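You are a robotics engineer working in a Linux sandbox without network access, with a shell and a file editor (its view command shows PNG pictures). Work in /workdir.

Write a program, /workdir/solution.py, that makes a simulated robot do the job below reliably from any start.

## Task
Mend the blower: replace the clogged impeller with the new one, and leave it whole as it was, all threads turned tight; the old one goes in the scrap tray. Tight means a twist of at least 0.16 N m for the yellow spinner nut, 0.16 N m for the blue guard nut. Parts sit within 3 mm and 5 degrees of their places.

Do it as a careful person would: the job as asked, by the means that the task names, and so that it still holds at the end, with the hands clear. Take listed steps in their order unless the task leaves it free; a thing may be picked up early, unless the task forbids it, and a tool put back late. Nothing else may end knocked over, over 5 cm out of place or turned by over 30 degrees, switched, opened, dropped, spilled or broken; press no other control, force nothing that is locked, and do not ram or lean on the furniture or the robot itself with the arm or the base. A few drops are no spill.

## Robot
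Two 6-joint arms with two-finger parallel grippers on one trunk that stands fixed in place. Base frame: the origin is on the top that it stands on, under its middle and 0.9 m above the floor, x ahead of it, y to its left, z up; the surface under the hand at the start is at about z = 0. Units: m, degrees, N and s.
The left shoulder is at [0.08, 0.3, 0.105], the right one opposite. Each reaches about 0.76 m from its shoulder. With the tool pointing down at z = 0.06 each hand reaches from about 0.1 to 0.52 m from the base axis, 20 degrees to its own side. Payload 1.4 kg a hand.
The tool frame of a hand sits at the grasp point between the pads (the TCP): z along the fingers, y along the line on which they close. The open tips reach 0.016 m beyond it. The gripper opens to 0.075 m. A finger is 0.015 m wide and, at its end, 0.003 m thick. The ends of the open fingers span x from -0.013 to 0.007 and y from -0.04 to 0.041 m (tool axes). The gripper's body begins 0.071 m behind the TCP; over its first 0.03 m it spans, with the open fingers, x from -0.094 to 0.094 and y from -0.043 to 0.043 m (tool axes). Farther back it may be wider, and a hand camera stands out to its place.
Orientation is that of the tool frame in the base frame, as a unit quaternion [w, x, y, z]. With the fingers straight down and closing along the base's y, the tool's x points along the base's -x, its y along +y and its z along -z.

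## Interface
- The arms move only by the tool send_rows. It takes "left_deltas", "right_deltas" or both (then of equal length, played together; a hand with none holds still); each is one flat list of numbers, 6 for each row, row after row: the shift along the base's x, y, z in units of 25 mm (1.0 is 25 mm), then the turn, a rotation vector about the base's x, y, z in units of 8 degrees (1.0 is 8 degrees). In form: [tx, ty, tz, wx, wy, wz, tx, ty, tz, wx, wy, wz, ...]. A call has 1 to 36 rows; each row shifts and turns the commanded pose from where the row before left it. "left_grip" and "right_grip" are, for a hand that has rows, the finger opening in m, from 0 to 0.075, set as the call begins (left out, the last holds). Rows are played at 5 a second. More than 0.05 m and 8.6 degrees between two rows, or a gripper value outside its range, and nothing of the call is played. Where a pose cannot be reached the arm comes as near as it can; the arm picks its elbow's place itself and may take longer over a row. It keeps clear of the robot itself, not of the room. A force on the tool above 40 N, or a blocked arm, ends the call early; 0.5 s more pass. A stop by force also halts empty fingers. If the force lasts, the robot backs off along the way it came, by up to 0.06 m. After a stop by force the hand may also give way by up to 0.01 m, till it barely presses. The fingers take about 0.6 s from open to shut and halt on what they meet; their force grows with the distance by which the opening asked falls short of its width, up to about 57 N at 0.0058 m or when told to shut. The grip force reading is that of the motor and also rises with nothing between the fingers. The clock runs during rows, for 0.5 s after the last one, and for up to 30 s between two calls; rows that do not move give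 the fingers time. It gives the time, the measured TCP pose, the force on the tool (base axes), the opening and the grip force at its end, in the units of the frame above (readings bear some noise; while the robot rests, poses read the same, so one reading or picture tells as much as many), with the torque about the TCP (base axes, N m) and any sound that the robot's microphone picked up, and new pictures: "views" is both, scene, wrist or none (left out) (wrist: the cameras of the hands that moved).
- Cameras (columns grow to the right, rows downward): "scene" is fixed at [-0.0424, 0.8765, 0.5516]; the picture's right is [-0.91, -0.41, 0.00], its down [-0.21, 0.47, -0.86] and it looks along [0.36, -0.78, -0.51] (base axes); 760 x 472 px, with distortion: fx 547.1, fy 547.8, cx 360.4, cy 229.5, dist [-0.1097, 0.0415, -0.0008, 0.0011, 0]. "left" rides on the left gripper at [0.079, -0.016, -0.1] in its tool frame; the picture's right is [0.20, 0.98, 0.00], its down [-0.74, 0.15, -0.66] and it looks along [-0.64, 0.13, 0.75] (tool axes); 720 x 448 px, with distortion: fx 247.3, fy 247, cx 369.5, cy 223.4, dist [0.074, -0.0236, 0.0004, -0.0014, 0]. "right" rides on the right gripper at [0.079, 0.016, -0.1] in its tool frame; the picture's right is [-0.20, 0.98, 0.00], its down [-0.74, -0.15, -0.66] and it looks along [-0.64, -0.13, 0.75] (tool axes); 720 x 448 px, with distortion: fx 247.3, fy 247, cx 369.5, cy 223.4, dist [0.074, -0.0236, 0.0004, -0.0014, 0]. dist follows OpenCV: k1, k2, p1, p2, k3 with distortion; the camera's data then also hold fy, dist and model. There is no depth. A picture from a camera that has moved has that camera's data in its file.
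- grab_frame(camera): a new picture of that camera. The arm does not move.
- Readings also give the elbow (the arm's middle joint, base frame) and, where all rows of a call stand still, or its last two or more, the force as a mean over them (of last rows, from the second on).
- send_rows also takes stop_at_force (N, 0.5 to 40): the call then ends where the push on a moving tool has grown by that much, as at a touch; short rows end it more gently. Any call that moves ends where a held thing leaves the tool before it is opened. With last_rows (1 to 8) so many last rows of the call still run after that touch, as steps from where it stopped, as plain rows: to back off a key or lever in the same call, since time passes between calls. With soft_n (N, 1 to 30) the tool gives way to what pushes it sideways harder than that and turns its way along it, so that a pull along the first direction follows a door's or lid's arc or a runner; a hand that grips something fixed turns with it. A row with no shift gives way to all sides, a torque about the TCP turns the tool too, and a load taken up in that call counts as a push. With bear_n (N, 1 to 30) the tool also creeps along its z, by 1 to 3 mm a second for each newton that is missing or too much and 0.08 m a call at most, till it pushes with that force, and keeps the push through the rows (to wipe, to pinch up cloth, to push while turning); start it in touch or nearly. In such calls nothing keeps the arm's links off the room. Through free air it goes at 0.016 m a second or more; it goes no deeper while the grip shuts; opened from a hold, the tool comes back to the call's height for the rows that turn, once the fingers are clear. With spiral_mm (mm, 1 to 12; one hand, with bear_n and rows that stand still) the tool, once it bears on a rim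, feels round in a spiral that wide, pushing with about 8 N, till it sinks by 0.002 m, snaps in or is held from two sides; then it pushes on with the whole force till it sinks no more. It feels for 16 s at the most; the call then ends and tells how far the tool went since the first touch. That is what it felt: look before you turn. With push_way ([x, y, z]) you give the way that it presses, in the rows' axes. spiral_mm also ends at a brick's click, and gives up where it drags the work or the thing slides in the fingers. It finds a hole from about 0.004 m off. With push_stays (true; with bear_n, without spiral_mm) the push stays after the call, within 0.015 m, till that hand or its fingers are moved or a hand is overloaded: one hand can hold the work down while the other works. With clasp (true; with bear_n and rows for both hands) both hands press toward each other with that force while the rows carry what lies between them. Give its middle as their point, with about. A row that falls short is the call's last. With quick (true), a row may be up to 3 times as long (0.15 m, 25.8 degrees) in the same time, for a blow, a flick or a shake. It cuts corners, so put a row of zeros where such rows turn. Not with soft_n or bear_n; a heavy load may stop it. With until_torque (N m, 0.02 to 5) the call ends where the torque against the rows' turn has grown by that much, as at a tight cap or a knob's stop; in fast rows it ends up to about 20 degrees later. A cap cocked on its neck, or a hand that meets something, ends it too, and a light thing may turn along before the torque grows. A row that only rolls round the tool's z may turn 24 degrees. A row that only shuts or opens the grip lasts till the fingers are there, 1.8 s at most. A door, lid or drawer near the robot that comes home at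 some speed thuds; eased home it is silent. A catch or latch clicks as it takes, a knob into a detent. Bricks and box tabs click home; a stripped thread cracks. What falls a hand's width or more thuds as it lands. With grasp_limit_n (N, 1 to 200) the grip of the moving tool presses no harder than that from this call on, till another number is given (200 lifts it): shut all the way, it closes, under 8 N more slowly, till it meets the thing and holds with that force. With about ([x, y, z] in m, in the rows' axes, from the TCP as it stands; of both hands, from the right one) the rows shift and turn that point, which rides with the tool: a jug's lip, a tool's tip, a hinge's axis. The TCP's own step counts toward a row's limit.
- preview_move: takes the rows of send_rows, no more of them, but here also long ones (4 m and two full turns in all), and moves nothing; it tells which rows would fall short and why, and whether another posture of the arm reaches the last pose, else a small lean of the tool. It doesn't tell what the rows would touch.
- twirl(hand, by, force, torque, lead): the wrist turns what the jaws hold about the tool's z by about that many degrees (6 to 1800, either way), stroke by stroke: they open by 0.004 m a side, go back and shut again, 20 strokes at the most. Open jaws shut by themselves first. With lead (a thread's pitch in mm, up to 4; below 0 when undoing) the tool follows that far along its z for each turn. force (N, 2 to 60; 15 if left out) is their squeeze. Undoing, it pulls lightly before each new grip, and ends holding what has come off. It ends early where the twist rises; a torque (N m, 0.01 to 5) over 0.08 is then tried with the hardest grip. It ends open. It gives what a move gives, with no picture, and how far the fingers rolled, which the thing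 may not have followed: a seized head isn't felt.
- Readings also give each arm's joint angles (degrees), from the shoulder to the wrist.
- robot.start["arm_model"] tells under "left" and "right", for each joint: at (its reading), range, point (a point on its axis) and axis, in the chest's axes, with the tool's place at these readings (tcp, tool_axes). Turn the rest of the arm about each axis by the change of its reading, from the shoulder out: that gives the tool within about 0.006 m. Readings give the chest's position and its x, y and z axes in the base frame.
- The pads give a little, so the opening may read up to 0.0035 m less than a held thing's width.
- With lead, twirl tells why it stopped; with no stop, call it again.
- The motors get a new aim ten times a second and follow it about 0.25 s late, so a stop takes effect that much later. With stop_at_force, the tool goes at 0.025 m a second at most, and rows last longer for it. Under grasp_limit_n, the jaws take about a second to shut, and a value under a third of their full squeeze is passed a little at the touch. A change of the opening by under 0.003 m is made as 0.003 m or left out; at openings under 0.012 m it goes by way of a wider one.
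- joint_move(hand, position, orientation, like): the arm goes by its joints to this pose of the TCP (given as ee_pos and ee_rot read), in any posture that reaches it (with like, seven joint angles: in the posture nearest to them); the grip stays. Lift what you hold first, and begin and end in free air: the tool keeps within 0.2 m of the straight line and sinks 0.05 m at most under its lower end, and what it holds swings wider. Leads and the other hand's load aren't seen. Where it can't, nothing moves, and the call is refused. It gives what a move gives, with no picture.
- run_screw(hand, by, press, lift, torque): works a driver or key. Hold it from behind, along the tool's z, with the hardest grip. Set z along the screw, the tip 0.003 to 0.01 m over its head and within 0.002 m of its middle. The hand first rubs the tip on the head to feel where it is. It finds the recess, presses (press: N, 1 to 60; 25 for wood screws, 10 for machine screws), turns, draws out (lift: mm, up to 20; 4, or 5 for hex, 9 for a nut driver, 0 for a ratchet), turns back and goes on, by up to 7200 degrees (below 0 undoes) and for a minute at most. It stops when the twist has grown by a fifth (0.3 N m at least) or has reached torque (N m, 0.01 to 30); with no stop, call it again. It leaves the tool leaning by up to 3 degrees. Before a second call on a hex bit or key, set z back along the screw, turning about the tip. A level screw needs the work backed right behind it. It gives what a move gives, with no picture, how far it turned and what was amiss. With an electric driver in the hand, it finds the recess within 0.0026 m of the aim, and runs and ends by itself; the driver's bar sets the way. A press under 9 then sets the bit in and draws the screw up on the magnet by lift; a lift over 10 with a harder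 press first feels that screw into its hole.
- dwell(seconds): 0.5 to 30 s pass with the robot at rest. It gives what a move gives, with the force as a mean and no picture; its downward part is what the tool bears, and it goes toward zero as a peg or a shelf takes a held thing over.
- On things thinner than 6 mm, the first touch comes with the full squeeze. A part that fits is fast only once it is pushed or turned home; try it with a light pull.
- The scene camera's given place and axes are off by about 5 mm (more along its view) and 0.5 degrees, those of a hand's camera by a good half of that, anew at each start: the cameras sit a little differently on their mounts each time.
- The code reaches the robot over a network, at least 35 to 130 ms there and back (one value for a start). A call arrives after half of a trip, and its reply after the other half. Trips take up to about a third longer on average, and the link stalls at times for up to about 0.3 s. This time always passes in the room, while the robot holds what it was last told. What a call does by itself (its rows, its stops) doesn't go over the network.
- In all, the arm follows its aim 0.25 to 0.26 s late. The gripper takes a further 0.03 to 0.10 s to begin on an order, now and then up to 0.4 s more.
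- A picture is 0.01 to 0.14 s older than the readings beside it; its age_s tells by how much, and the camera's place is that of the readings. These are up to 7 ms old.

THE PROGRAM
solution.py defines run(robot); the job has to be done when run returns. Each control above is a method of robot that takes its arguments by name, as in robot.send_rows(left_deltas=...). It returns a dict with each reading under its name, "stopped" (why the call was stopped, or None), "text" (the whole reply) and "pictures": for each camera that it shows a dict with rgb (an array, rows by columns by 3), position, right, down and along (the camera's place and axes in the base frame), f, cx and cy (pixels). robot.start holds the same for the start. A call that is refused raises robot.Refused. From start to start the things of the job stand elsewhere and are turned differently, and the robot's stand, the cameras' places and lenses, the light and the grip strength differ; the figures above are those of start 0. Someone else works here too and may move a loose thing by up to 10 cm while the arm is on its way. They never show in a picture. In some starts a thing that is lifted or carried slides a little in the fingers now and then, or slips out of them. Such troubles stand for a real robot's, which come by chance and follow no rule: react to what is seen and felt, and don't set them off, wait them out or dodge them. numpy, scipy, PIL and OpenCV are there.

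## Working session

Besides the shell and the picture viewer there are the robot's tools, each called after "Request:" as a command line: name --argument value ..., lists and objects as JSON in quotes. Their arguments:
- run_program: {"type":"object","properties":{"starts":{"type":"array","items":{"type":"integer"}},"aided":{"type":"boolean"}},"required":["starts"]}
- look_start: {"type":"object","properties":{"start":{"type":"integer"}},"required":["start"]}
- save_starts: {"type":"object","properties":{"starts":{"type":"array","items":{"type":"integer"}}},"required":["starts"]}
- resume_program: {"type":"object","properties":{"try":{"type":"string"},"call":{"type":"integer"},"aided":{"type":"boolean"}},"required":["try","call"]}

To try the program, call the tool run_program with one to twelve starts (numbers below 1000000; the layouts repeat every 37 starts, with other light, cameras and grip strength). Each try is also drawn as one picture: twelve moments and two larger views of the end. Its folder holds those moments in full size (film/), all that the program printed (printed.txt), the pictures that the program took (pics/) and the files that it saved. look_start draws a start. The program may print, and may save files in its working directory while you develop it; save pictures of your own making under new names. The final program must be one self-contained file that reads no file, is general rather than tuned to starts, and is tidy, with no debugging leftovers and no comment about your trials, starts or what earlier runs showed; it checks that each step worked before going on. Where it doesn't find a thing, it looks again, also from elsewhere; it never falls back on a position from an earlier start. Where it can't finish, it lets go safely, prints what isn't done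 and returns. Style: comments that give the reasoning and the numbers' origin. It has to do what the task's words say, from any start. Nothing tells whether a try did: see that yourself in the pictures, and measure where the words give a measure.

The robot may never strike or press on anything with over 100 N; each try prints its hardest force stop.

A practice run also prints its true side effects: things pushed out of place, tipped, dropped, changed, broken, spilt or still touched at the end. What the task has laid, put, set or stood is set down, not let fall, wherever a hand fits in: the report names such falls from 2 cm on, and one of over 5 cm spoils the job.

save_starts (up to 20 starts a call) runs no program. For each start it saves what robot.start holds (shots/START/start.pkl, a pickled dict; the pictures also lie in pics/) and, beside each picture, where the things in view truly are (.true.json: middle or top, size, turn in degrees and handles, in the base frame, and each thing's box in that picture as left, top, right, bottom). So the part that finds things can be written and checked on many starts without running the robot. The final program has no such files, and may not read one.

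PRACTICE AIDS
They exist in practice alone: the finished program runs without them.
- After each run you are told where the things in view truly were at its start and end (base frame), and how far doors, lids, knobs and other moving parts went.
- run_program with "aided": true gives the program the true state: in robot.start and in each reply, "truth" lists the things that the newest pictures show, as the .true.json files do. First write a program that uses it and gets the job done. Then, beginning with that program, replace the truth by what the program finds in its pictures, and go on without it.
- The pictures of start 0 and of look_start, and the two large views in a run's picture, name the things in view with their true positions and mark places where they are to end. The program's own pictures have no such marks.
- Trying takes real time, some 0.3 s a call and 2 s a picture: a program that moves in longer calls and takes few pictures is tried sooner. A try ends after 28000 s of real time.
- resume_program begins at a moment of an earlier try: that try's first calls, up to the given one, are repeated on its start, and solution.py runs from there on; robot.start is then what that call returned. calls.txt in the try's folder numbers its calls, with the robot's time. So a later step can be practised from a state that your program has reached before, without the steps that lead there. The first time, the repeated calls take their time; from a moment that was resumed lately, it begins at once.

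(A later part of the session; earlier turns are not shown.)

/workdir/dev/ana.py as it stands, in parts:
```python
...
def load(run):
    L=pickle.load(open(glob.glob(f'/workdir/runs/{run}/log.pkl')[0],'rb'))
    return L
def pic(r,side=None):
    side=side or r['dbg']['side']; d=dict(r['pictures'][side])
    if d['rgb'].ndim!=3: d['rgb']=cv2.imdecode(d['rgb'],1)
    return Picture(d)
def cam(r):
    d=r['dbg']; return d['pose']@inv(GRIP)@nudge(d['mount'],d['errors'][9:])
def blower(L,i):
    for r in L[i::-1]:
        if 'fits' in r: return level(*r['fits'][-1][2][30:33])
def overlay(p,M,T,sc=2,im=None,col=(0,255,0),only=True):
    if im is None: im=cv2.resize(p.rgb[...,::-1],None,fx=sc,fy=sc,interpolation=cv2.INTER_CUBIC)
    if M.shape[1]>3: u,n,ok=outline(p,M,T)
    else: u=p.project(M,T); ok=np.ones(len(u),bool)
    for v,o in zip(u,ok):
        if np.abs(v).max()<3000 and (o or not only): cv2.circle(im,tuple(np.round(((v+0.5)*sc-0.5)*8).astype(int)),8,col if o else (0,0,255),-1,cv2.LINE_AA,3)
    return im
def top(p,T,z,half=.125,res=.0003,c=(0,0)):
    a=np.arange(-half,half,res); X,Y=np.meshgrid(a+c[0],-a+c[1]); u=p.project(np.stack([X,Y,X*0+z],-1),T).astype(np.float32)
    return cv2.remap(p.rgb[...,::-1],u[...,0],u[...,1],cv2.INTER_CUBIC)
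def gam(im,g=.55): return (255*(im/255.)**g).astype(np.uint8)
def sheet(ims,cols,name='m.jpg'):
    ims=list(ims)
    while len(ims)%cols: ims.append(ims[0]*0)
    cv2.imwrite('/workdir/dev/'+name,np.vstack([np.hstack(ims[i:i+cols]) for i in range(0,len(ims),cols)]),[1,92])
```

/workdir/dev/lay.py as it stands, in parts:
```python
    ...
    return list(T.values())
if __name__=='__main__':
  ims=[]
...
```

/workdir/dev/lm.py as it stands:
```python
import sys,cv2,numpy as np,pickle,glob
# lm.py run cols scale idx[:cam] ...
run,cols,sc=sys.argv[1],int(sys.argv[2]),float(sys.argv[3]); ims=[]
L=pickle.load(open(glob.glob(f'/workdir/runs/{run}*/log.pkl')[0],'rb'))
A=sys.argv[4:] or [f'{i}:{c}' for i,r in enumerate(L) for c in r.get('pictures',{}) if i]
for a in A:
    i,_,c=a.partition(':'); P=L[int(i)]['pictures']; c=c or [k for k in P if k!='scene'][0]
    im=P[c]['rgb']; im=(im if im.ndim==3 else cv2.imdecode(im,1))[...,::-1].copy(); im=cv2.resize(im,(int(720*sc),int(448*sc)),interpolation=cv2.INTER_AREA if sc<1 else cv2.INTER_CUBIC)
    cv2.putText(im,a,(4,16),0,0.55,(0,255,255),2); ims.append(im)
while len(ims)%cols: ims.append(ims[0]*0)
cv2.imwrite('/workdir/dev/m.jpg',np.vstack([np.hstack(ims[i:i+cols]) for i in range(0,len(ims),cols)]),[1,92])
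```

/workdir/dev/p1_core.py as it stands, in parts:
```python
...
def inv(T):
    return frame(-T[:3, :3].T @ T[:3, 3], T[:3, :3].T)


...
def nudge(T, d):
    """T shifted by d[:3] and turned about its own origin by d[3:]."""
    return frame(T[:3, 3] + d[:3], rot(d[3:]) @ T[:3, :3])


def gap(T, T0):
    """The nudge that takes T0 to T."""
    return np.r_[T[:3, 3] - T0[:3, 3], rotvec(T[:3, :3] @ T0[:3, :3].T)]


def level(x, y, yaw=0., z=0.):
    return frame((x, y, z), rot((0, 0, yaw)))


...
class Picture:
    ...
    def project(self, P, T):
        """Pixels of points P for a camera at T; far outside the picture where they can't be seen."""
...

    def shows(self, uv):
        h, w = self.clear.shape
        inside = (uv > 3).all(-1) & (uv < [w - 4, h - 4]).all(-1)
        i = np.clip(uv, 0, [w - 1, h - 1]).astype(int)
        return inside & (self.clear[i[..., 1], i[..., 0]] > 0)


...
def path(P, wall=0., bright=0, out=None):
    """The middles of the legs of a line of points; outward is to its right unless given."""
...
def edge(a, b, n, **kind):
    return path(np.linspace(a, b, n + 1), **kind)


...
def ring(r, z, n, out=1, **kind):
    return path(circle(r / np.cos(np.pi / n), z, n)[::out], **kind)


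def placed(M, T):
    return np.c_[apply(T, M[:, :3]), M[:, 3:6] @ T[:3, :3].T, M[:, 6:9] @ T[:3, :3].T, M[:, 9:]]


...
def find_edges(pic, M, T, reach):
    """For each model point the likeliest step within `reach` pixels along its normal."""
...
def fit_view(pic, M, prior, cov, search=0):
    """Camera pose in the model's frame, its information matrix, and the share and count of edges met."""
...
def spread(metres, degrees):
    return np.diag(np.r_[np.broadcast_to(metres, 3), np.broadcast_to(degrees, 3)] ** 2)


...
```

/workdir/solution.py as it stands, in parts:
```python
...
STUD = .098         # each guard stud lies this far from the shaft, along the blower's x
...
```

```bash
cd /workdir/dev; python3 - <<'E'
from ana import *
for run in ('008_start0','008_start3','008_start4','008_start23'):
    L=load(run)
    print(run,len(L),[(i) for i,r in enumerate(L) if r.get('pictures') and i])
E
cut -c1-170 ../runs/008_start3/notes.txt | tail -62 | head -42
```

```text
008_start0 143 [2, 3, 4, 5, 6, 36, 37, 42, 49, 50, 52, 87, 88, 92, 99, 100, 102, 106, 107, 110, 111, 112, 118, 125, 126, 128, 129, 130, 131, 132, 133, 139, 140]
008_start3 204 [2, 3, 4, 5, 6, 39, 40, 47, 54, 55, 57, 91, 97, 102, 107, 112, 117, 122, 127, 128, 133, 140, 141, 143, 148, 149, 152, 153, 154, 161, 168, 169, 171, 172, 173, 174, 175, 176, 181, 182, 189, 202, 203]
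008_start4 201 [2, 3, 4, 5, 6, 33, 38, 43, 48, 49, 54, 55, 60, 67, 68, 70, 100, 105, 110, 115, 120, 125, 126, 133, 140, 141, 143, 147, 148, 151, 152, 153, 159, 166, 167, 169, 170, 171, 172, 173, 174, 178, 179, 186, 199, 200]
008_start23 92 [2, 3, 4, 5, 6, 33, 38, 43, 48, 53, 54, 59, 66, 67, 69]
#128 t=236    truth ('blue g', [0.387, 0.215, 0.155], -96.0, 5) ('blue g', [0.272, 0.061, 0.132], -115.0, 0)
#133 t=247 above G [220.1 639.8  30.7] yaw 65 miss [ 0.1 -0.2 -0.3 -0.3  0.1  0.2] F [0.3 0.2 0.8] M [-0.01  0.02 -0.01] w 23.2/54  
#134 t=249 near G [220.1 640.   15.3] yaw 65 miss [ 0.1  0.   0.3 -0.6  0.1  0.3] F [ 0.6 -0.1  6. ] M [-0.01 -0.03  0.02] w 23.2/54  
#135 t=250  down G [220.1 640.   15.1] yaw 65 miss [ 0.1  0.   2.1 -0.6  0.1  0.3] F [0.1 0.7 9.3] M [0.05 0.   0.01] w 23.2/54  
#136 t=251  down G [220.  639.9  14.5] yaw 65 miss [-0.  -0.1  3.5 -0.5  0.   0.3] F [ 0.7  1.6 14.2] M [ 0.06  0.02 -0.03] w 23.2/54  
#137 t=252  down G [219.8 639.9  14.2] yaw 65 miss [-0.2 -0.1  5.2 -0.4 -0.1  0.3] F [ 0.3  0.4 17.1] M [ 0.12 -0.01 -0.03] w 23.2/54  
#138 t=254  down G [220.1 640.   14. ] yaw 65 miss [ 0.1 -0.   7.   0.1 -0.3  0.3] F [ 0.5  0.5 19.4] M [0.17 0.02 0.01] w 23.2/54  
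#139 t=255  down G [220.3 639.9  13.7] yaw 65 miss [ 0.3 -0.1  8.7  0.1 -0.3  0.2] F [ 0.   0.2 21.4] M [0.15 0.05 0.01] w 23.2/54  
#140 t=256 open G [225.6 637.3  15.6] yaw 65 miss [-1.5  0.4 -1.1 -0.1 -0.   0.4] F [ 0.3  0.5 23.2] M [ 0.06 -0.08 -0.04] w 41.2/0 stopped in row 1 (left hand): the forc
#143 t=263   obs l ok share 0.78 n 207 chi 1 [ 3.6 -0.6  0.   0.1  0.   0.9] [   0.3324    0.1406 -126.4109]
#148 t=268 knob G [332.5 140.  132.8] yaw -30 miss [ 0.1 -0.6 -0.2  0.2 -0.3 -0. ] F [-0.9  1.3 -0.4] M [0.04 0.06 0.  ] w 44.1/0  stops so far: 1, the hardest at 40 N
#149 t=270 shut G [333.4 139.5 133. ] yaw -30 miss [ 1.  -1.1  0.1 -0.1 -0.2 -0. ] F [-1.2  0.7  0.2] M [0.01 0.   0.01] w 26.7/55  stops so far: 1, the hardest at 40 N
#150 t=271 lift G [333.2 138.9 136.1] yaw -31 miss [ 0.8 -1.7 -0.9 -0.1 -0.3 -0.1] F [-2.7  1.4 -3.7] M [ 0.1  -0.07 -0.03] w 26.7/55  stops so far: 1, the hardest at 40 
#150 t=271    truth ('grey i', [0.333, 0.139, 0.131], -127.0, 0)
#151 t=272 lift G [333.7 139.7 137.9] yaw -30 miss [ 1.3 -0.9 -3.1  0.4 -0.3  0.1] F [-3.6  0.4 -9. ] M [ 0.39 -0.29  0.04] w 26.7/55  stops so far: 1, the hardest at 40 
#151 t=272    truth ('grey i', [0.333, 0.139, 0.132], -127.0, 1)
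#152 t=273 lift G [334.5 140.9 141.1] yaw -30 miss [ 2.2  0.3 -3.9  0.9 -0.3  0.2] F [ -4.4  -0.6 -11.8] M [ 0.59 -0.46  0.03] w 26.7/55  stops so far: 1, the hardest at 
#152 t=273    truth ('grey i', [0.333, 0.14, 0.135], -127.0, 2)
#153 t=275 lift G [335.9 142.5 148.9] yaw -30 miss [ 3.5  2.  -4.1  1.5 -0.7  0.2] F [ -3.6   0.3 -13. ] M [ 0.67 -0.47  0.01] w 26.7/55  stops so far: 1, the hardest at 
#153 t=275    truth ('grey i', [0.335, 0.142, 0.143], -128.0, 3)
#154 t=276 lift G [338.2 145.4 158.6] yaw -30 miss [ 5.8  4.8 -4.4  2.4 -1.5  0.2] F [ -2.8   0.8 -13.2] M [ 0.74 -0.53 -0.02] w 27.0/55  stops so far: 1, the hardest at 
#154 t=276    truth ('grey i', [0.338, 0.145, 0.152], -128.0, 5)
#161 t=287 above G [ 12.  572.9 143.6] yaw 102 miss [ 0.9  4.2  2.2  1.6 -0.3  0.7] F [ 5.4  3.3 20.2] M [-0.1   0.7   0.25] w 27.8/54  stops so far: 2, the hardest at 40
#162 t=289 near G [ 12.2 575.7 143.4] yaw 103 miss [-2.5 -9.4 -5.  -2.2  0.6 -0.5] F [ 3.8 -2.7 15.1] M [0.15 0.79 0.01] w 27.8/54 stopped in row 6 (left hand): the force
#163 t=290  down G [ 12.1 575.6 143.5] yaw 103 miss [-2.5 -9.4 -5.2 -2.2  0.7 -0.4] F [ 2.3 -2.7 16.2] M [0.06 0.56 0.  ] w 27.8/55 stopped in row 3 (left hand): the forc
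#164 t=291  down G [ 11.8 575.6 143.2] yaw 104 miss [-2.5 -9.4 -5.5 -2.2  0.7 -0.4] F [ 3.7 -3.  17.4] M [ 0.04  0.88 -0.03] w 27.8/54 stopped in row 3 (left hand): the f
#165 t=292  down G [ 11.9 575.8 143.4] yaw 104 miss [-2.5 -9.4 -5.6 -2.2  0.7 -0.4] F [ 1.6 -3.1 16.9] M [0.06 0.64 0.  ] w 27.8/54 stopped in row 3 (left hand): the forc
#166 t=293  down G [ 11.9 575.8 143.4] yaw 104 miss [-2.5 -9.3 -5.8 -2.2  0.7 -0.4] F [ 3.1 -3.6 16.7] M [-0.03  0.82 -0.01] w 27.8/55 stopped in row 3 (left hand): the f
#167 t=295  down G [ 12.  575.8 143.5] yaw 105 miss [-2.5 -9.3 -5.9 -2.2  0.7 -0.4] F [ 3.3 -3.2 15. ] M [-0.01  0.77  0.08] w 27.8/54 stopped in row 3 (left hand): the f
#168 t=296 open G [ 17.4 576.3 144.3] yaw 104 miss [ 2.8 -8.8 -5.2 -1.8 -0.8 -0.5] F [ 3.5 -2.8 18. ] M [-0.01  0.33  0.1 ] w 43.5/0  stops so far: 8, the hardest at 52 N
#170 t=298    truth ('grey i', [0.018, 0.573, 0.134], 3.0, 4)
#171 t=304 view G [326.5 145.9 173.9] yaw -31 miss [ -7.5   5.9 -11.1   3.    1.9  -0.9] F [-1.3 -0.1 -1.4] M [-0.02  0.04  0.01] w 43.8/0  stops so far: 9, the hardest a
#172 t=308 view G [325.2 146.3 152.1] yaw 48 miss [ -8.8   6.3 -12.9   1.4   3.1  -1.3] F [-0.4 -0.9  0.6] M [-0.02  0.01 -0.03] w 43.8/0  stops so far: 9, the hardest at
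#173 t=315 view G [328.5 146.5 153.8] yaw -111 miss [ -5.5   6.5 -11.2   2.7   0.1  -0.7] F [-1.9  2.  -1.4] M [-0.01  0.    0.02] w 43.8/0  stops so far: 9, the hardest 
#174 t=319 view G [365.7 148.  153.7] yaw -28 miss [ -8.3   8.  -11.3   3.3   2.2  -1. ] F [0.4 0.3 0.6] M [ 0.03  0.05 -0.02] w 43.8/0  stops so far: 9, the hardest at 5
#175 t=320 view G [278.5 147.1 155.9] yaw -37 miss [-5.5  7.1 -9.1  3.2  1.7 -1. ] F [ 0.2 -1.   0.6] M [-0.01 -0.03 -0.02] w 43.8/0  stops so far: 9, the hardest at 52 N
#176 t=321 view G [326.2 146.8 125.5] yaw -31 miss [-7.8  6.8 -9.5  3.   2.1 -0.9] F [-3.   2.  -0.8] M [-0.02  0.   -0.01] w 43.8/0  stops so far: 9, the hardest at 52 N
#176 t=321    truth ('spare ', [0.018, 0.59, 0.064], -1.0, 0) ('yellow', [0.018, 0.58, 0.093], -1.0, 0) ('clogge', [0.018, 0.58, 0.075], -1.0, 0)
#181 t=327 yellow G [332.8 141.5  96.9] yaw -27 miss [ 0.4  0.9 -0.1  0.2 -0.3  0. ] F [ 0.   0.1 -0.9] M [0.03 0.01 0.  ] w 40.0/0  stops so far: 9, the hardest at 52 N
#182 t=328 shut G [332.5 141.   97.5] yaw -27 miss [ 0.1  0.5  0.5 -0.  -0.3  0.1] F [ 1.  -0.4 -0.2] M [0.05 0.02 0.01] w 0.0/43  stops so far: 9, the hardest at 52 N
#183 t=330 creep 4 G [333.2 140.1  97.7] yaw -24 miss [ 0.8 -0.5  0.7 -0.4 -0.2 -0.4] F [ 0.1 -0.2 -0.4] M [-0.01  0.   -0.03] w 0.0/42  stops so far: 9, the hardest at 5
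#184 t=331 creep 4 G [333.4 140.   97.8] yaw -20 miss [ 1.  -0.6  0.8 -0.5 -0.2 -0.3] F [-0.7  0.1 -0.3] M [0.04 0.   0.01] w 0.0/42  stops so far: 9, the hardest at 52 N
```

```bash
cd /workdir/dev; python3 lm.py 008_start4 2 1 169 170 171 172 174 178; cut -c1-190 ../runs/008_start4/notes.txt | tail -62 | head -40
```

```text
#126 t=254    truth ('blue g', [0.262, -0.025, 0.155], 87.0, 5) ('blue g', [0.147, -0.644, 0.008], 123.0, 0)
#133 t=269 above G [ 150.2 -581.1   31.3] yaw -72 miss [ 0.2 -1.1  0.3  0.1 -0.   0. ] F [ 0.4  0.  -0.1] M [-0.02 -0.01  0.01] w 24.5/59  
#134 t=270 near G [ 149.9 -579.7   14.9] yaw -72 miss [-0.1  0.3 -0.1  0.1  0.1  0. ] F [-0.8 -0.5  1.9] M [-0.05 -0.03 -0.03] w 24.5/59  
#135 t=271  down G [ 149.9 -579.5   14.1] yaw -72 miss [-0.1  0.4  1.1  0.1  0.1  0. ] F [-0.1 -0.4  3.1] M [0.01 0.   0.  ] w 24.5/59  
#136 t=272  down G [ 149.8 -579.3   12.8] yaw -72 miss [-0.2  0.6  1.8  0.1  0.1  0. ] F [-0.3 -0.7  5.2] M [ 0.07 -0.03 -0.01] w 24.5/59  
#137 t=273  down G [ 149.5 -579.3   12. ] yaw -72 miss [-0.5  0.7  3.   0.1  0.1  0. ] F [-0.2 -1.7 11.9] M [ 0.06 -0.12 -0.01] w 24.5/59  
#138 t=274  down G [ 149.3 -579.2   11.5] yaw -72 miss [-0.7  0.7  4.5 -0.   0.   0. ] F [ 0.2 -2.8 16.4] M [ 0.12 -0.15 -0.01] w 24.5/59  
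#139 t=276  down G [ 149.3 -579.    11.2] yaw -72 miss [-0.7  0.9  6.2 -0.   0.   0. ] F [-0.1 -2.8 20.6] M [ 0.16 -0.19 -0.07] w 24.5/59  
#140 t=278 open G [ 149.1 -579.5   14.4] yaw -72 miss [-0.9  0.5  9.4 -0.1 -0.1 -0. ] F [-0.6  0.2  1. ] M [-0.02 -0.03  0.02] w 44.3/0  
#143 t=286   obs r ok share 0.85 n 225 chi 2 [ 4.4  0.8  0.  -0.  -0.  -0.1] [  0.2617  -0.1156 -88.2284]
#147 t=289 knob G [ 262.1 -114.8  133.6] yaw 43 miss [ 0.4  0.8  0.6 -0.1  0.3  0.1] F [0.9 0.6 0.9] M [0.01 0.01 0.  ] w 44.3/0  
#148 t=291 shut G [ 261.9 -115.1  133.7] yaw 43 miss [ 0.2  0.5  0.7 -0.1 -0.2  0.2] F [2.1 1.4 2. ] M [-0.1   0.17  0.01] w 26.6/59  
#149 t=292 lift G [ 262.  -115.4  136.7] yaw 43 miss [ 0.3  0.2 -0.3 -0.1 -0.3  0.3] F [-0.6 -0.9 -2. ] M [0.02 0.03 0.04] w 26.6/59  
#149 t=292    truth ('grey i', [0.261, -0.117, 0.131], -88.0, 0)
#150 t=293 lift G [ 261.5 -115.6  140.4] yaw 43 miss [-0.2 -0.  -0.6 -0.2 -0.3  0.2] F [-0.3 -0.9 -1.9] M [ 0.   -0.02 -0.02] w 26.6/58  
#150 t=293    truth ('grey i', [0.26, -0.117, 0.135], -88.0, 0)
#151 t=294 lift G [ 262. -115.  145.] yaw 43 miss [ 0.3  0.6 -0.  -0.1 -0.4  0.1] F [-1.1 -1.4 -2.2] M [ 0.03 -0.02  0.  ] w 26.6/59  
#151 t=294    truth ('grey i', [0.261, -0.117, 0.14], -88.0, 1)
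#152 t=295 lift G [ 261.1 -114.4  151.8] yaw 43 miss [-0.7  1.2 -1.2 -0.  -0.4  0.2] F [-1.7 -1.4 -2.7] M [ 0.03  0.02 -0.01] w 26.6/59  
#152 t=295    truth ('grey i', [0.26, -0.117, 0.146], -88.0, 1)
#153 t=296 lift G [ 261.5 -114.1  161.6] yaw 43 miss [-0.3  1.5 -1.4 -0.  -0.4  0.1] F [-1.7 -1.5 -2.2] M [ 0.01 -0.03 -0.04] w 26.6/59  
#153 t=296    truth ('grey i', [0.26, -0.116, 0.156], -88.0, 1)
#159 t=307 above G [   9.7 -560.2   36.8] yaw -101 miss [-0.3 -0.2 -0.2  0.2 -0.  -0.1] F [ 0.1  1.3 -0.9] M [-0.01  0.02 -0.01] w 26.6/59  
#160 t=308 near G [  10.2 -559.3   21.1] yaw -101 miss [ 0.2  0.7  0.1  0.3  0.  -0.2] F [-0.3 -0.1  1.6] M [-0.12  0.1  -0.02] w 26.6/59  
#161 t=310  down G [  10.2 -559.8   20.6] yaw -101 miss [ 0.2  0.2  1.6  0.3  0.2 -0.1] F [0.4 1.1 3.7] M [-0.16  0.17 -0.01] w 26.6/59  
#162 t=311  down G [   9.5 -559.1   18.9] yaw -101 miss [-0.5  0.9  1.9  0.4  0.4 -0.2] F [2.2 0.6 8.9] M [-0.02  0.54  0.04] w 26.6/59  
#163 t=312  down G [   9.6 -559.    18.6] yaw -101 miss [-0.4  1.   3.6  0.3  0.4 -0.2] F [-0.  -1.8 14.4] M [ 0.08  0.16 -0.03] w 26.6/59  
#164 t=313  down G [   9.6 -559.1   18.5] yaw -101 miss [-0.4  0.9  5.5  0.2  0.5 -0.3] F [ 0.3 -2.1 19.8] M [ 0.22  0.3  -0.03] w 26.6/59  
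#165 t=314  down G [   9.5 -558.7   17.6] yaw -101 miss [-0.5  1.3  6.6  0.3  0.4 -0.2] F [ 1.1  0.6 24.4] M [0.   0.25 0.01] w 26.6/59  
#166 t=316 open G [   8.7 -559.8   19.8] yaw -101 miss [-1.3  0.2  8.8 -0.1  0.5 -0.3] F [ 0.4 -0.1  0.1] M [-0.01  0.    0.04] w 43.6/0  
#168 t=319    truth ('grey i', [0.015, -0.559, 0.012], 128.0, 0)
#169 t=325 view G [ 264.2 -116.9  184.9] yaw 42 miss [ 2.2  2.1 -0.1 -0.   0.2 -0.3] F [-1.4 -0.2 -0.4] M [-0.01  0.02  0.03] w 43.6/0  
#170 t=329 view G [ 263.4 -116.7  164.9] yaw 121 miss [ 1.4  2.3 -0.1  0.2  0.3 -0.5] F [0.7 2.3 0.5] M [-0.01  0.01  0.01] w 43.6/0  
#171 t=336 view G [ 265.2 -118.3  164.9] yaw -38 miss [ 3.2  0.7 -0.1 -0.2  0.5 -0.2] F [-0.2 -0.5 -0.4] M [-0.01 -0.04  0.03] w 43.6/0  
#172 t=340 view G [ 303.9 -119.1  164.8] yaw 36 miss [ 1.9 -0.1 -0.2  0.1  0.4 -0.4] F [-0.9 -1.6 -0.2] M [-0.01  0.   -0.02] w 43.6/0  
#173 t=341 view G [ 214.1 -115.9  163.8] yaw 50 miss [ 2.1  3.1 -1.2 -0.1  0.4 -0.3] F [0.6 0.1 1.3] M [-0.01  0.04 -0.01] w 43.6/0  
#174 t=342 view G [ 263.7 -117.1  136.5] yaw 42 miss [ 1.7  1.9  1.5  0.1  0.2 -0.4] F [-1.  -0.7 -0.1] M [-0.03  0.05 -0.03] w 43.6/0  
#174 t=342    truth ('spare ', [0.272, -0.118, 0.064], -88.0, 0) ('yellow', [0.261, -0.118, 0.093], -88.0, 0) ('clogge', [0.261, -0.118, 0.075], -88.0, 0)
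#178 t=346 yellow G [ 262.4 -115.5   96.7] yaw 42 miss [ 0.6  0.1 -0.3  0.1  0.1 -0.1] F [1.  1.1 0.7] M [ 0.   -0.03 -0.03] w 39.6/0  
#179 t=348 shut G [ 262.7 -115.7   96.5] yaw 42 miss [ 1.  -0.1 -0.5 -0.1 -0.1 -0.1] F [-0.4  0.4 -0. ] M [-0.07 -0.09 -0.04] w 24.5/59  
```

View /workdir/dev/m.jpg

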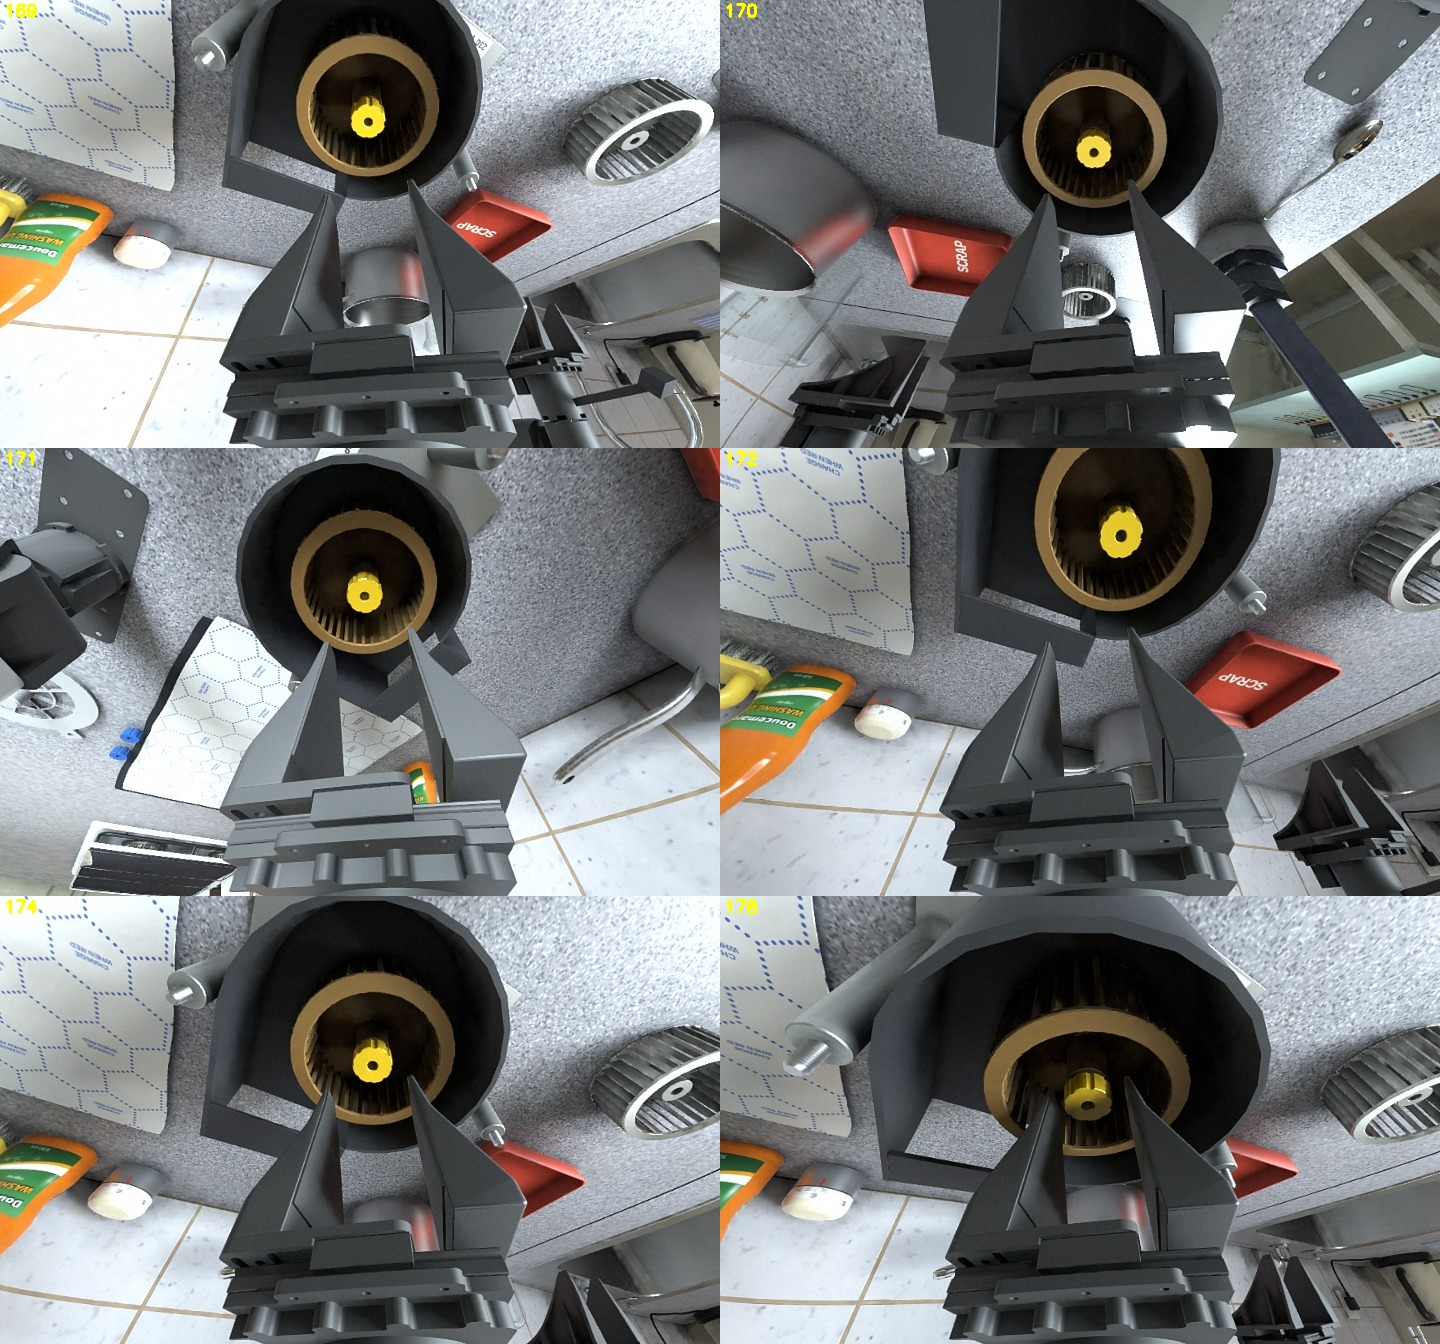

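```bash
cd /workdir/dev; python3 - <<'E'
from ana import *
L=load('008_start4'); print(L[0]['arm_model']['right']['range'],L[0]['arm_model']['right']['at']); print(np.array(L[0]['arm_model']['right']['point']))
ims=[]
for run,i in (('008_start4',174),('008_start4',178),('008_start4',179),('008_start4',33),('008_start4',55),('008_start4',60),('008_start4',67),('008_start4',68),('008_start3',133),('008_start3',141),('008_start23',59),('008_start23',66)):
    r=load(run)[i]; p=pic(r); T=nudge(r['dbg']['mount'],r['dbg']['errors'][9:])
    z={174:.045,68:.065,141:.065}.get(i,.008)
    u=p.project(np.array([0,0,z]),T); ims.append(cv2.resize(cv2.getRectSubPix(p.rgb[...,::-1].copy(),(90,90),tuple(u)),None,fx=4,fy=4,interpolation=cv2.INTER_CUBIC))
sheet(ims,4)
E
```

```text
[[-148.0, 173.0], [-88.0, 118.0], [0.0, 0.0], [2.0, 175.0], [-88.0, 88.0], [2.0, 178.0], [-118.0, 118.0]] [0.23, 24.88, 0.0, 72.82, 82.21, 89.84, 0.3]
[[ 0.06 -0.3  -0.04]
 [ 0.08 -0.3   0.  ]
 [ 0.08 -0.3   0.  ]
 [ 0.19 -0.3   0.24]
 [ 0.44 -0.3   0.27]
 [ 0.48 -0.3   0.19]
 [ 0.44 -0.3   0.16]]
```

View /workdir/dev/m.jpg

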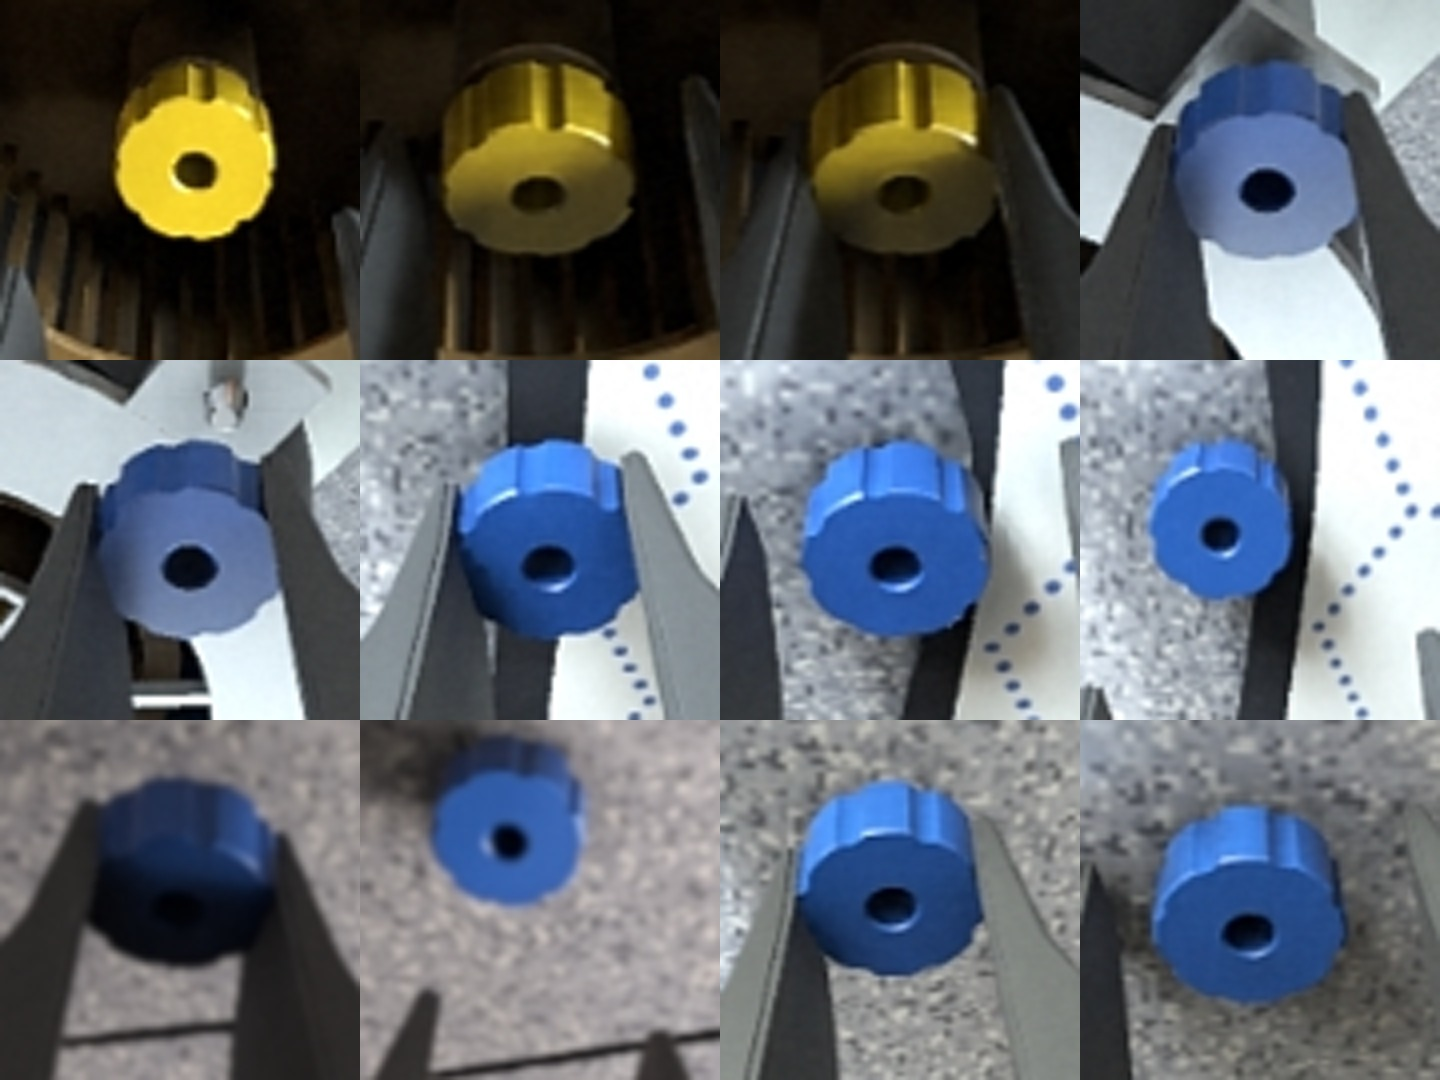

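```bash
cd /workdir/dev; python3 - <<'E'
from ana import *
L=load('008_start4'); B=blower(L,143); print(B)
OLD=np.vstack([ring(.052,.101,72,wall=.002,bright=1),ring(.042,.101,60,-1,wall=.002,bright=1),ring(.0128,.101,24,wall=.016,bright=1),ring(.003,.101,10,-1,bright=1)])
ims=[]
for i in (169,170,171,172,173,174):
    r=L[i]; p=pic(r); T0=inv(B)@cam(r)
    T,H,s,n=fit_view(p,OLD,T0,spread(.002,.3),15); print(i,s,n,gap(T,T0)*[1e3,1e3,1e3,1,1,1])
    im=gam(top(p,T,.116,.125,.0005))
    for v in np.arange(-.12,.121,.02):
        k=int(round((v+.125)/.0005)); im[k,::6]=(0,255,255); im[::6,k]=(0,255,255)
    ims.append(im)
sheet(ims,3)
E
```

```text
[[ 0.03  1.    0.    0.26]
 [-1.    0.03  0.   -0.12]
 [ 0.    0.    1.    0.  ]
 [ 0.    0.    0.    1.  ]]
169 0.7086614173228346 90 [ 0.18  0.12  0.88  0.01  0.03 -0.01]
170 0.7368421052631579 98 [ 0.3  -0.07  0.91 -0.02  0.17  0.  ]
171 0.6888888888888889 93 [-0.46 -0.51  1.23  0.01  0.01 -0.  ]
172 0.7980769230769231 83 [ 0.23  0.56  1.76  0.03  0.   -0.01]
173 0.7435897435897436 87 [-0.62  1.45  0.7  -0.1  -0.1  -0.  ]
174 0.7109375 91 [ 0.05  0.74  1.54  0.01  0.03 -0.01]
```

View /workdir/dev/m.jpg

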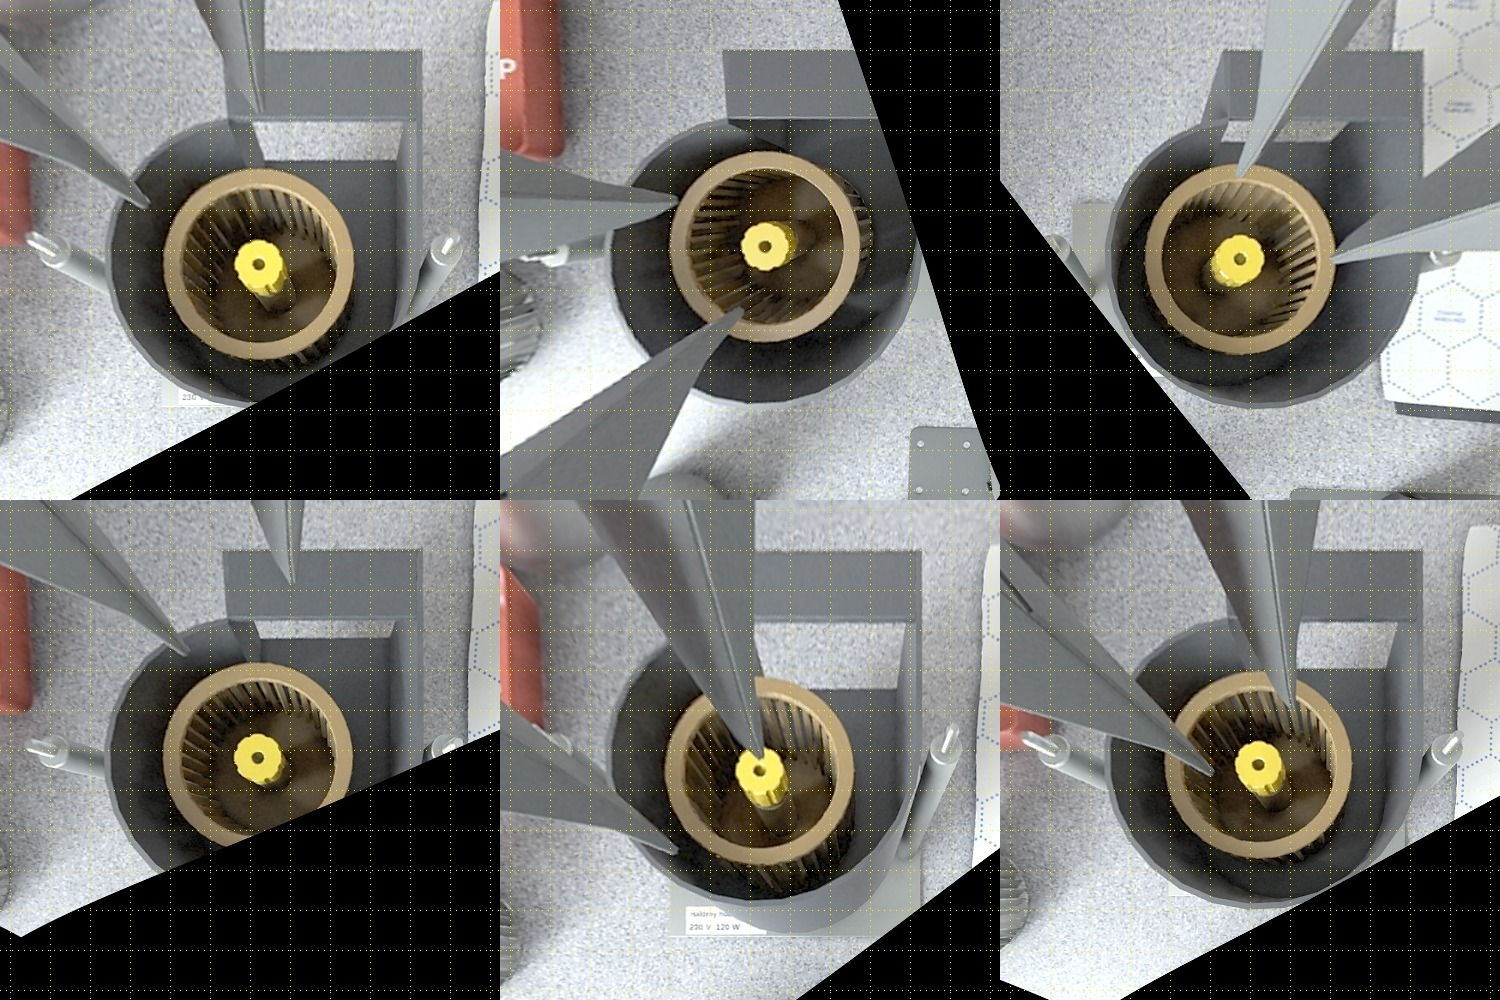

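```bash
cd /workdir/dev; python3 - <<'E'
import re
s=open('p1_core.py').read()
s=s.replace('''    def shows(self, uv):''','''    def hide(self, P, T, margin=3):
        """Marks as hidden what lies behind the convex body with the corners P."""
        hull = cv2.convexHull(np.clip(self.project(P, T), -3000, 3000).astype(np.int32))
        cv2.fillConvexPoly(self.clear, hull, 0)
        cv2.polylines(self.clear, [hull], True, 0, 2 * margin + 1)

    def shows(self, uv):''')
open('p1_core.py','w').write(s)
E
cat > t.py <<'E'
from ana import *
FINGERS = np.array([[[.0084,-.0375,.0142],[.0092,-.0418,-.0145],[.0101,-.0541,-.0468],[.0069,-.0375,.0178],[-.0074,-.0375,.0174],[-.0473,-.0375,-.0354]],
 [[.0098,.0388,.014],[.0106,.0439,-.0167],[.0114,.0596,-.056],[.0071,.0375,.0138],[-.0081,.0375,.0109],[-.0415,.0375,-.0533]]])
def fingers(side,width):
    F=FINGERS.copy(); F[:,:,1]-=np.array([[-1],[1]])*(.075-width)/2
    return F*[1,1 if side=='right' else -1,1]
def mask(p,side,width,lens):
    for A,K,S,A0,B,C in fingers(side,width):
        inner=lambda v:[v[0],A0[1],v[2]]
        p.hide([A,A0,B,K,inner(K),(B+C)/2],lens); p.hide([K,inner(K),S,inner(S),(B+C)/2,C],lens)
    p.clear[330:]=0
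ims=[]
for run,i in (('008_start4',174),('008_start4',179),('008_start3',133),('008_start23',59),('008_start0',140),('008_start3',2)):
    r=load(run)[i]; p=pic(r); d=r['dbg']; T=nudge(d['mount'],d['errors'][9:]); mask(p,d['side'],r[d['side']+'_gripper_width'],T)
    im=gam(p.rgb[...,::-1]); im[cv2.morphologyEx(p.clear,cv2.MORPH_GRADIENT,np.ones((2,2),np.uint8))>0]=(0,255,0); ims.append(im[100:400,120:620])
sheet(ims,3)
E
python3 t.py
```

```text
(no output)
```

View /workdir/dev/m.jpg

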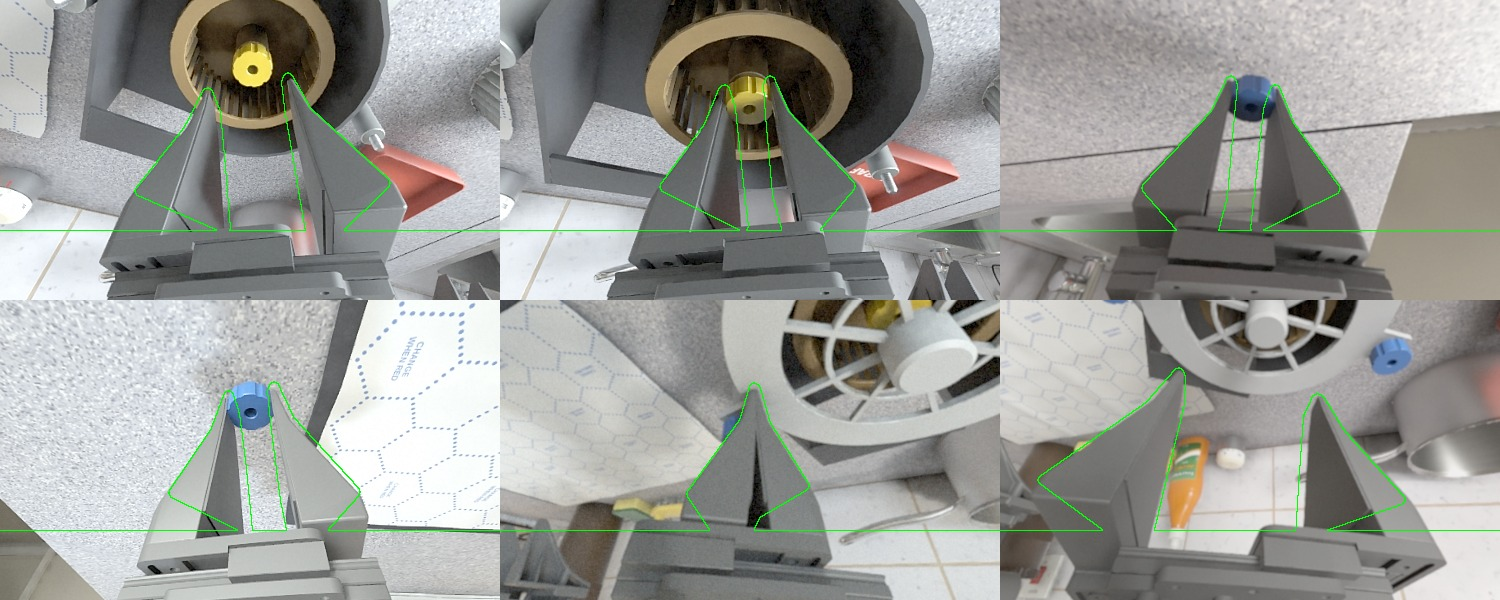

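```bash
cd /workdir/dev; cat > t.py <<'E'
from ana import *
from scipy.optimize import least_squares
FINGERS = np.array([[[.0084,-.0375,.0142],[.0092,-.0418,-.0145],[.0101,-.0541,-.0468],[.0069,-.0375,.0178],[-.0074,-.0375,.0174],[-.0473,-.0375,-.0354]],
 [[.0098,.0388,.014],[.0106,.0439,-.0167],[.0114,.0596,-.056],[.0071,.0375,.0138],[-.0081,.0375,.0109],[-.0415,.0375,-.0533]]])
def fingers(side,width):
    F=FINGERS.copy(); F[:,:,1]-=np.array([[-1],[1]])*(.075-width)/2
    return F*[1,1 if side=='right' else -1,1]
def mask(p,side,width,lens):
    for A,K,S,A0,B,C in fingers(side,width):
        inner=lambda v:[v[0],A0[1],v[2]]
        p.hide([A,A0,B,K,inner(K),(B+C)/2],lens); p.hide([K,inner(K),S,S-[0,0,.03],inner(S),(B+C)/2,C],lens)
    p.clear[330:]=0
names='r100 r360 zr x0 x1 y0 y1 rp zp rs zs ro ri zi rn rh zn'.split()
x0=np.array([.0655,.0855,.116,-.012,.086,.065,.100,.008,.116,.0024,.128,.052,.042,.101,.0128,.003,.101])
def model(x):
    r100,r360,zr,xa,x1,y0,y1,rp,zp,rs,zs,ro,ri,zi,rn,rh,zn=x
    a=np.arange(105,361,3.); r=r100+(r360-r100)*(a-100)/260
    P=[path(np.c_[r*np.cos(np.radians(a)),r*np.sin(np.radians(a)),a*0+zr],wall=.06,bright=0),
       edge((x1,0.004,zr),(x1,y1,zr),20,wall=.06),edge((x1,y1,zr),(xa,y1,zr),20,wall=.06),edge((xa,y1,zr),(xa,y0+.003,zr),6,wall=.06),edge((xa+.01,y0,zr),(x1-.008,y0,zr),14,wall=.003)]
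    for s in(-1,1): P+=[placed(ring(rp,zp,14,wall=.06),level(s*STUD,0)),placed(ring(rs,zs,6,wall=.012),level(s*STUD,0))]
    P+=[ring(ro,zi,72,wall=.002,bright=1),ring(ri,zi,60,-1,wall=.002,bright=1),ring(rn,zn,24,wall=.016,bright=1),ring(rh,zn,10,-1,bright=1)]
    return np.vstack(P)
if __name__=='__main__':
  L=load('008_start4'); B=blower(L,143); V=[]
  for i in (169,170,171,172,173,174,178,186,199):
    r=L[i]; p=pic(r); d=r['dbg']; mask(p,'right',r['right_gripper_width'],nudge(d['mount'],d['errors'][9:])); T0=inv(B)@cam(r); V.append([p,T0,fit_view(p,model(x0),T0,spread(.002,.3),15)[0]])
  x=x0
  for reach in(5,4,3,2,2):
    E=[find_edges(p,model(x),T,reach) for p,T0,T in V]
    def res(v):
        M=model(x+v[:len(x)]*1e-3); out=[v[:len(x)]/1.0+(x-x0)*1e3]
        for (p,T0,T),(e,n,vis,ok,w),d in zip(V,E,v[len(x):].reshape(-1,6)):
            Tn=nudge(T,d*[1e-3,1e-3,1e-3,1,1,1]); out+=[((p.project(M[ok,:3],Tn)-e[ok])*n[ok]).sum(1)*np.sqrt(w[ok])/.4,gap(Tn,T0)/[.0007,.0007,.0007,.2,.2,.2]*.5]
        return np.concatenate(out)
    s=least_squares(res,np.zeros(len(x)+6*len(V)),loss='cauchy',f_scale=1.5,max_nfev=15)
    x=x+s.x[:len(x)]*1e-3
    for v,d in zip(V,s.x[len(x):].reshape(-1,6)): v[2]=nudge(v[2],d*[1e-3,1e-3,1e-3,1,1,1])
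  print(dict(zip(names,np.round(x*1000,2))))
  for p,T0,T in V: print(gap(T,T0)*[1e3,1e3,1e3,1,1,1],fit_view(p,model(x),T,spread(.002,.3))[2:])
  sheet([overlay(p,model(x),T,2,cv2.resize(gam(p.rgb[...,::-1]),None,fx=2,fy=2,interpolation=cv2.INTER_CUBIC))[:600,300:1150] for p,T0,T in [V[k] for k in (0,2,5,6)]],2)
E
python3 t.py
```

```text
{'r100': np.float64(66.51), 'r360': np.float64(85.59), 'zr': np.float64(115.93), 'x0': np.float64(-12.26), 'x1': np.float64(86.13), 'y0': np.float64(65.0), 'y1': np.float64(99.49), 'rp': np.float64(7.91), 'zp': np.float64(115.58), 'rs': np.float64(2.17), 'zs': np.float64(127.79), 'ro': np.float64(51.74), 'ri': np.float64(42.85), 'zi': np.float64(100.64), 'rn': np.float64(12.75), 'rh': np.float64(3.16), 'zn': np.float64(100.64)}
[-0.15  0.35  0.64 -0.12 -0.02 -0.14] (np.float64(0.9142857142857143), 224)
[ 0.09  0.45 -0.56 -0.25  0.25 -0.06] (np.float64(0.8697674418604651), 187)
[-0.54 -0.8  -0.1   0.15 -0.1  -0.02] (np.float64(0.9787234042553191), 230)
[-0.06  0.95  0.58 -0.07  0.03 -0.29] (np.float64(0.8793969849246231), 175)
[-0.19  0.17  0.44  0.01 -0.   -0.03] (np.float64(0.8743169398907104), 160)
[-0.65  0.86  0.64  0.02 -0.08 -0.22] (np.float64(0.9029535864978903), 214)
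[-0.64  0.33  0.09  0.04 -0.   -0.05] (np.float64(0.7311827956989247), 136)
[-0.67  0.31  0.53  0.11 -0.02 -0.01] (np.float64(0.8068965517241379), 117)
[-0.25  0.28  0.58  0.04 -0.13  0.09] (np.float64(0.7877094972067039), 141)
```

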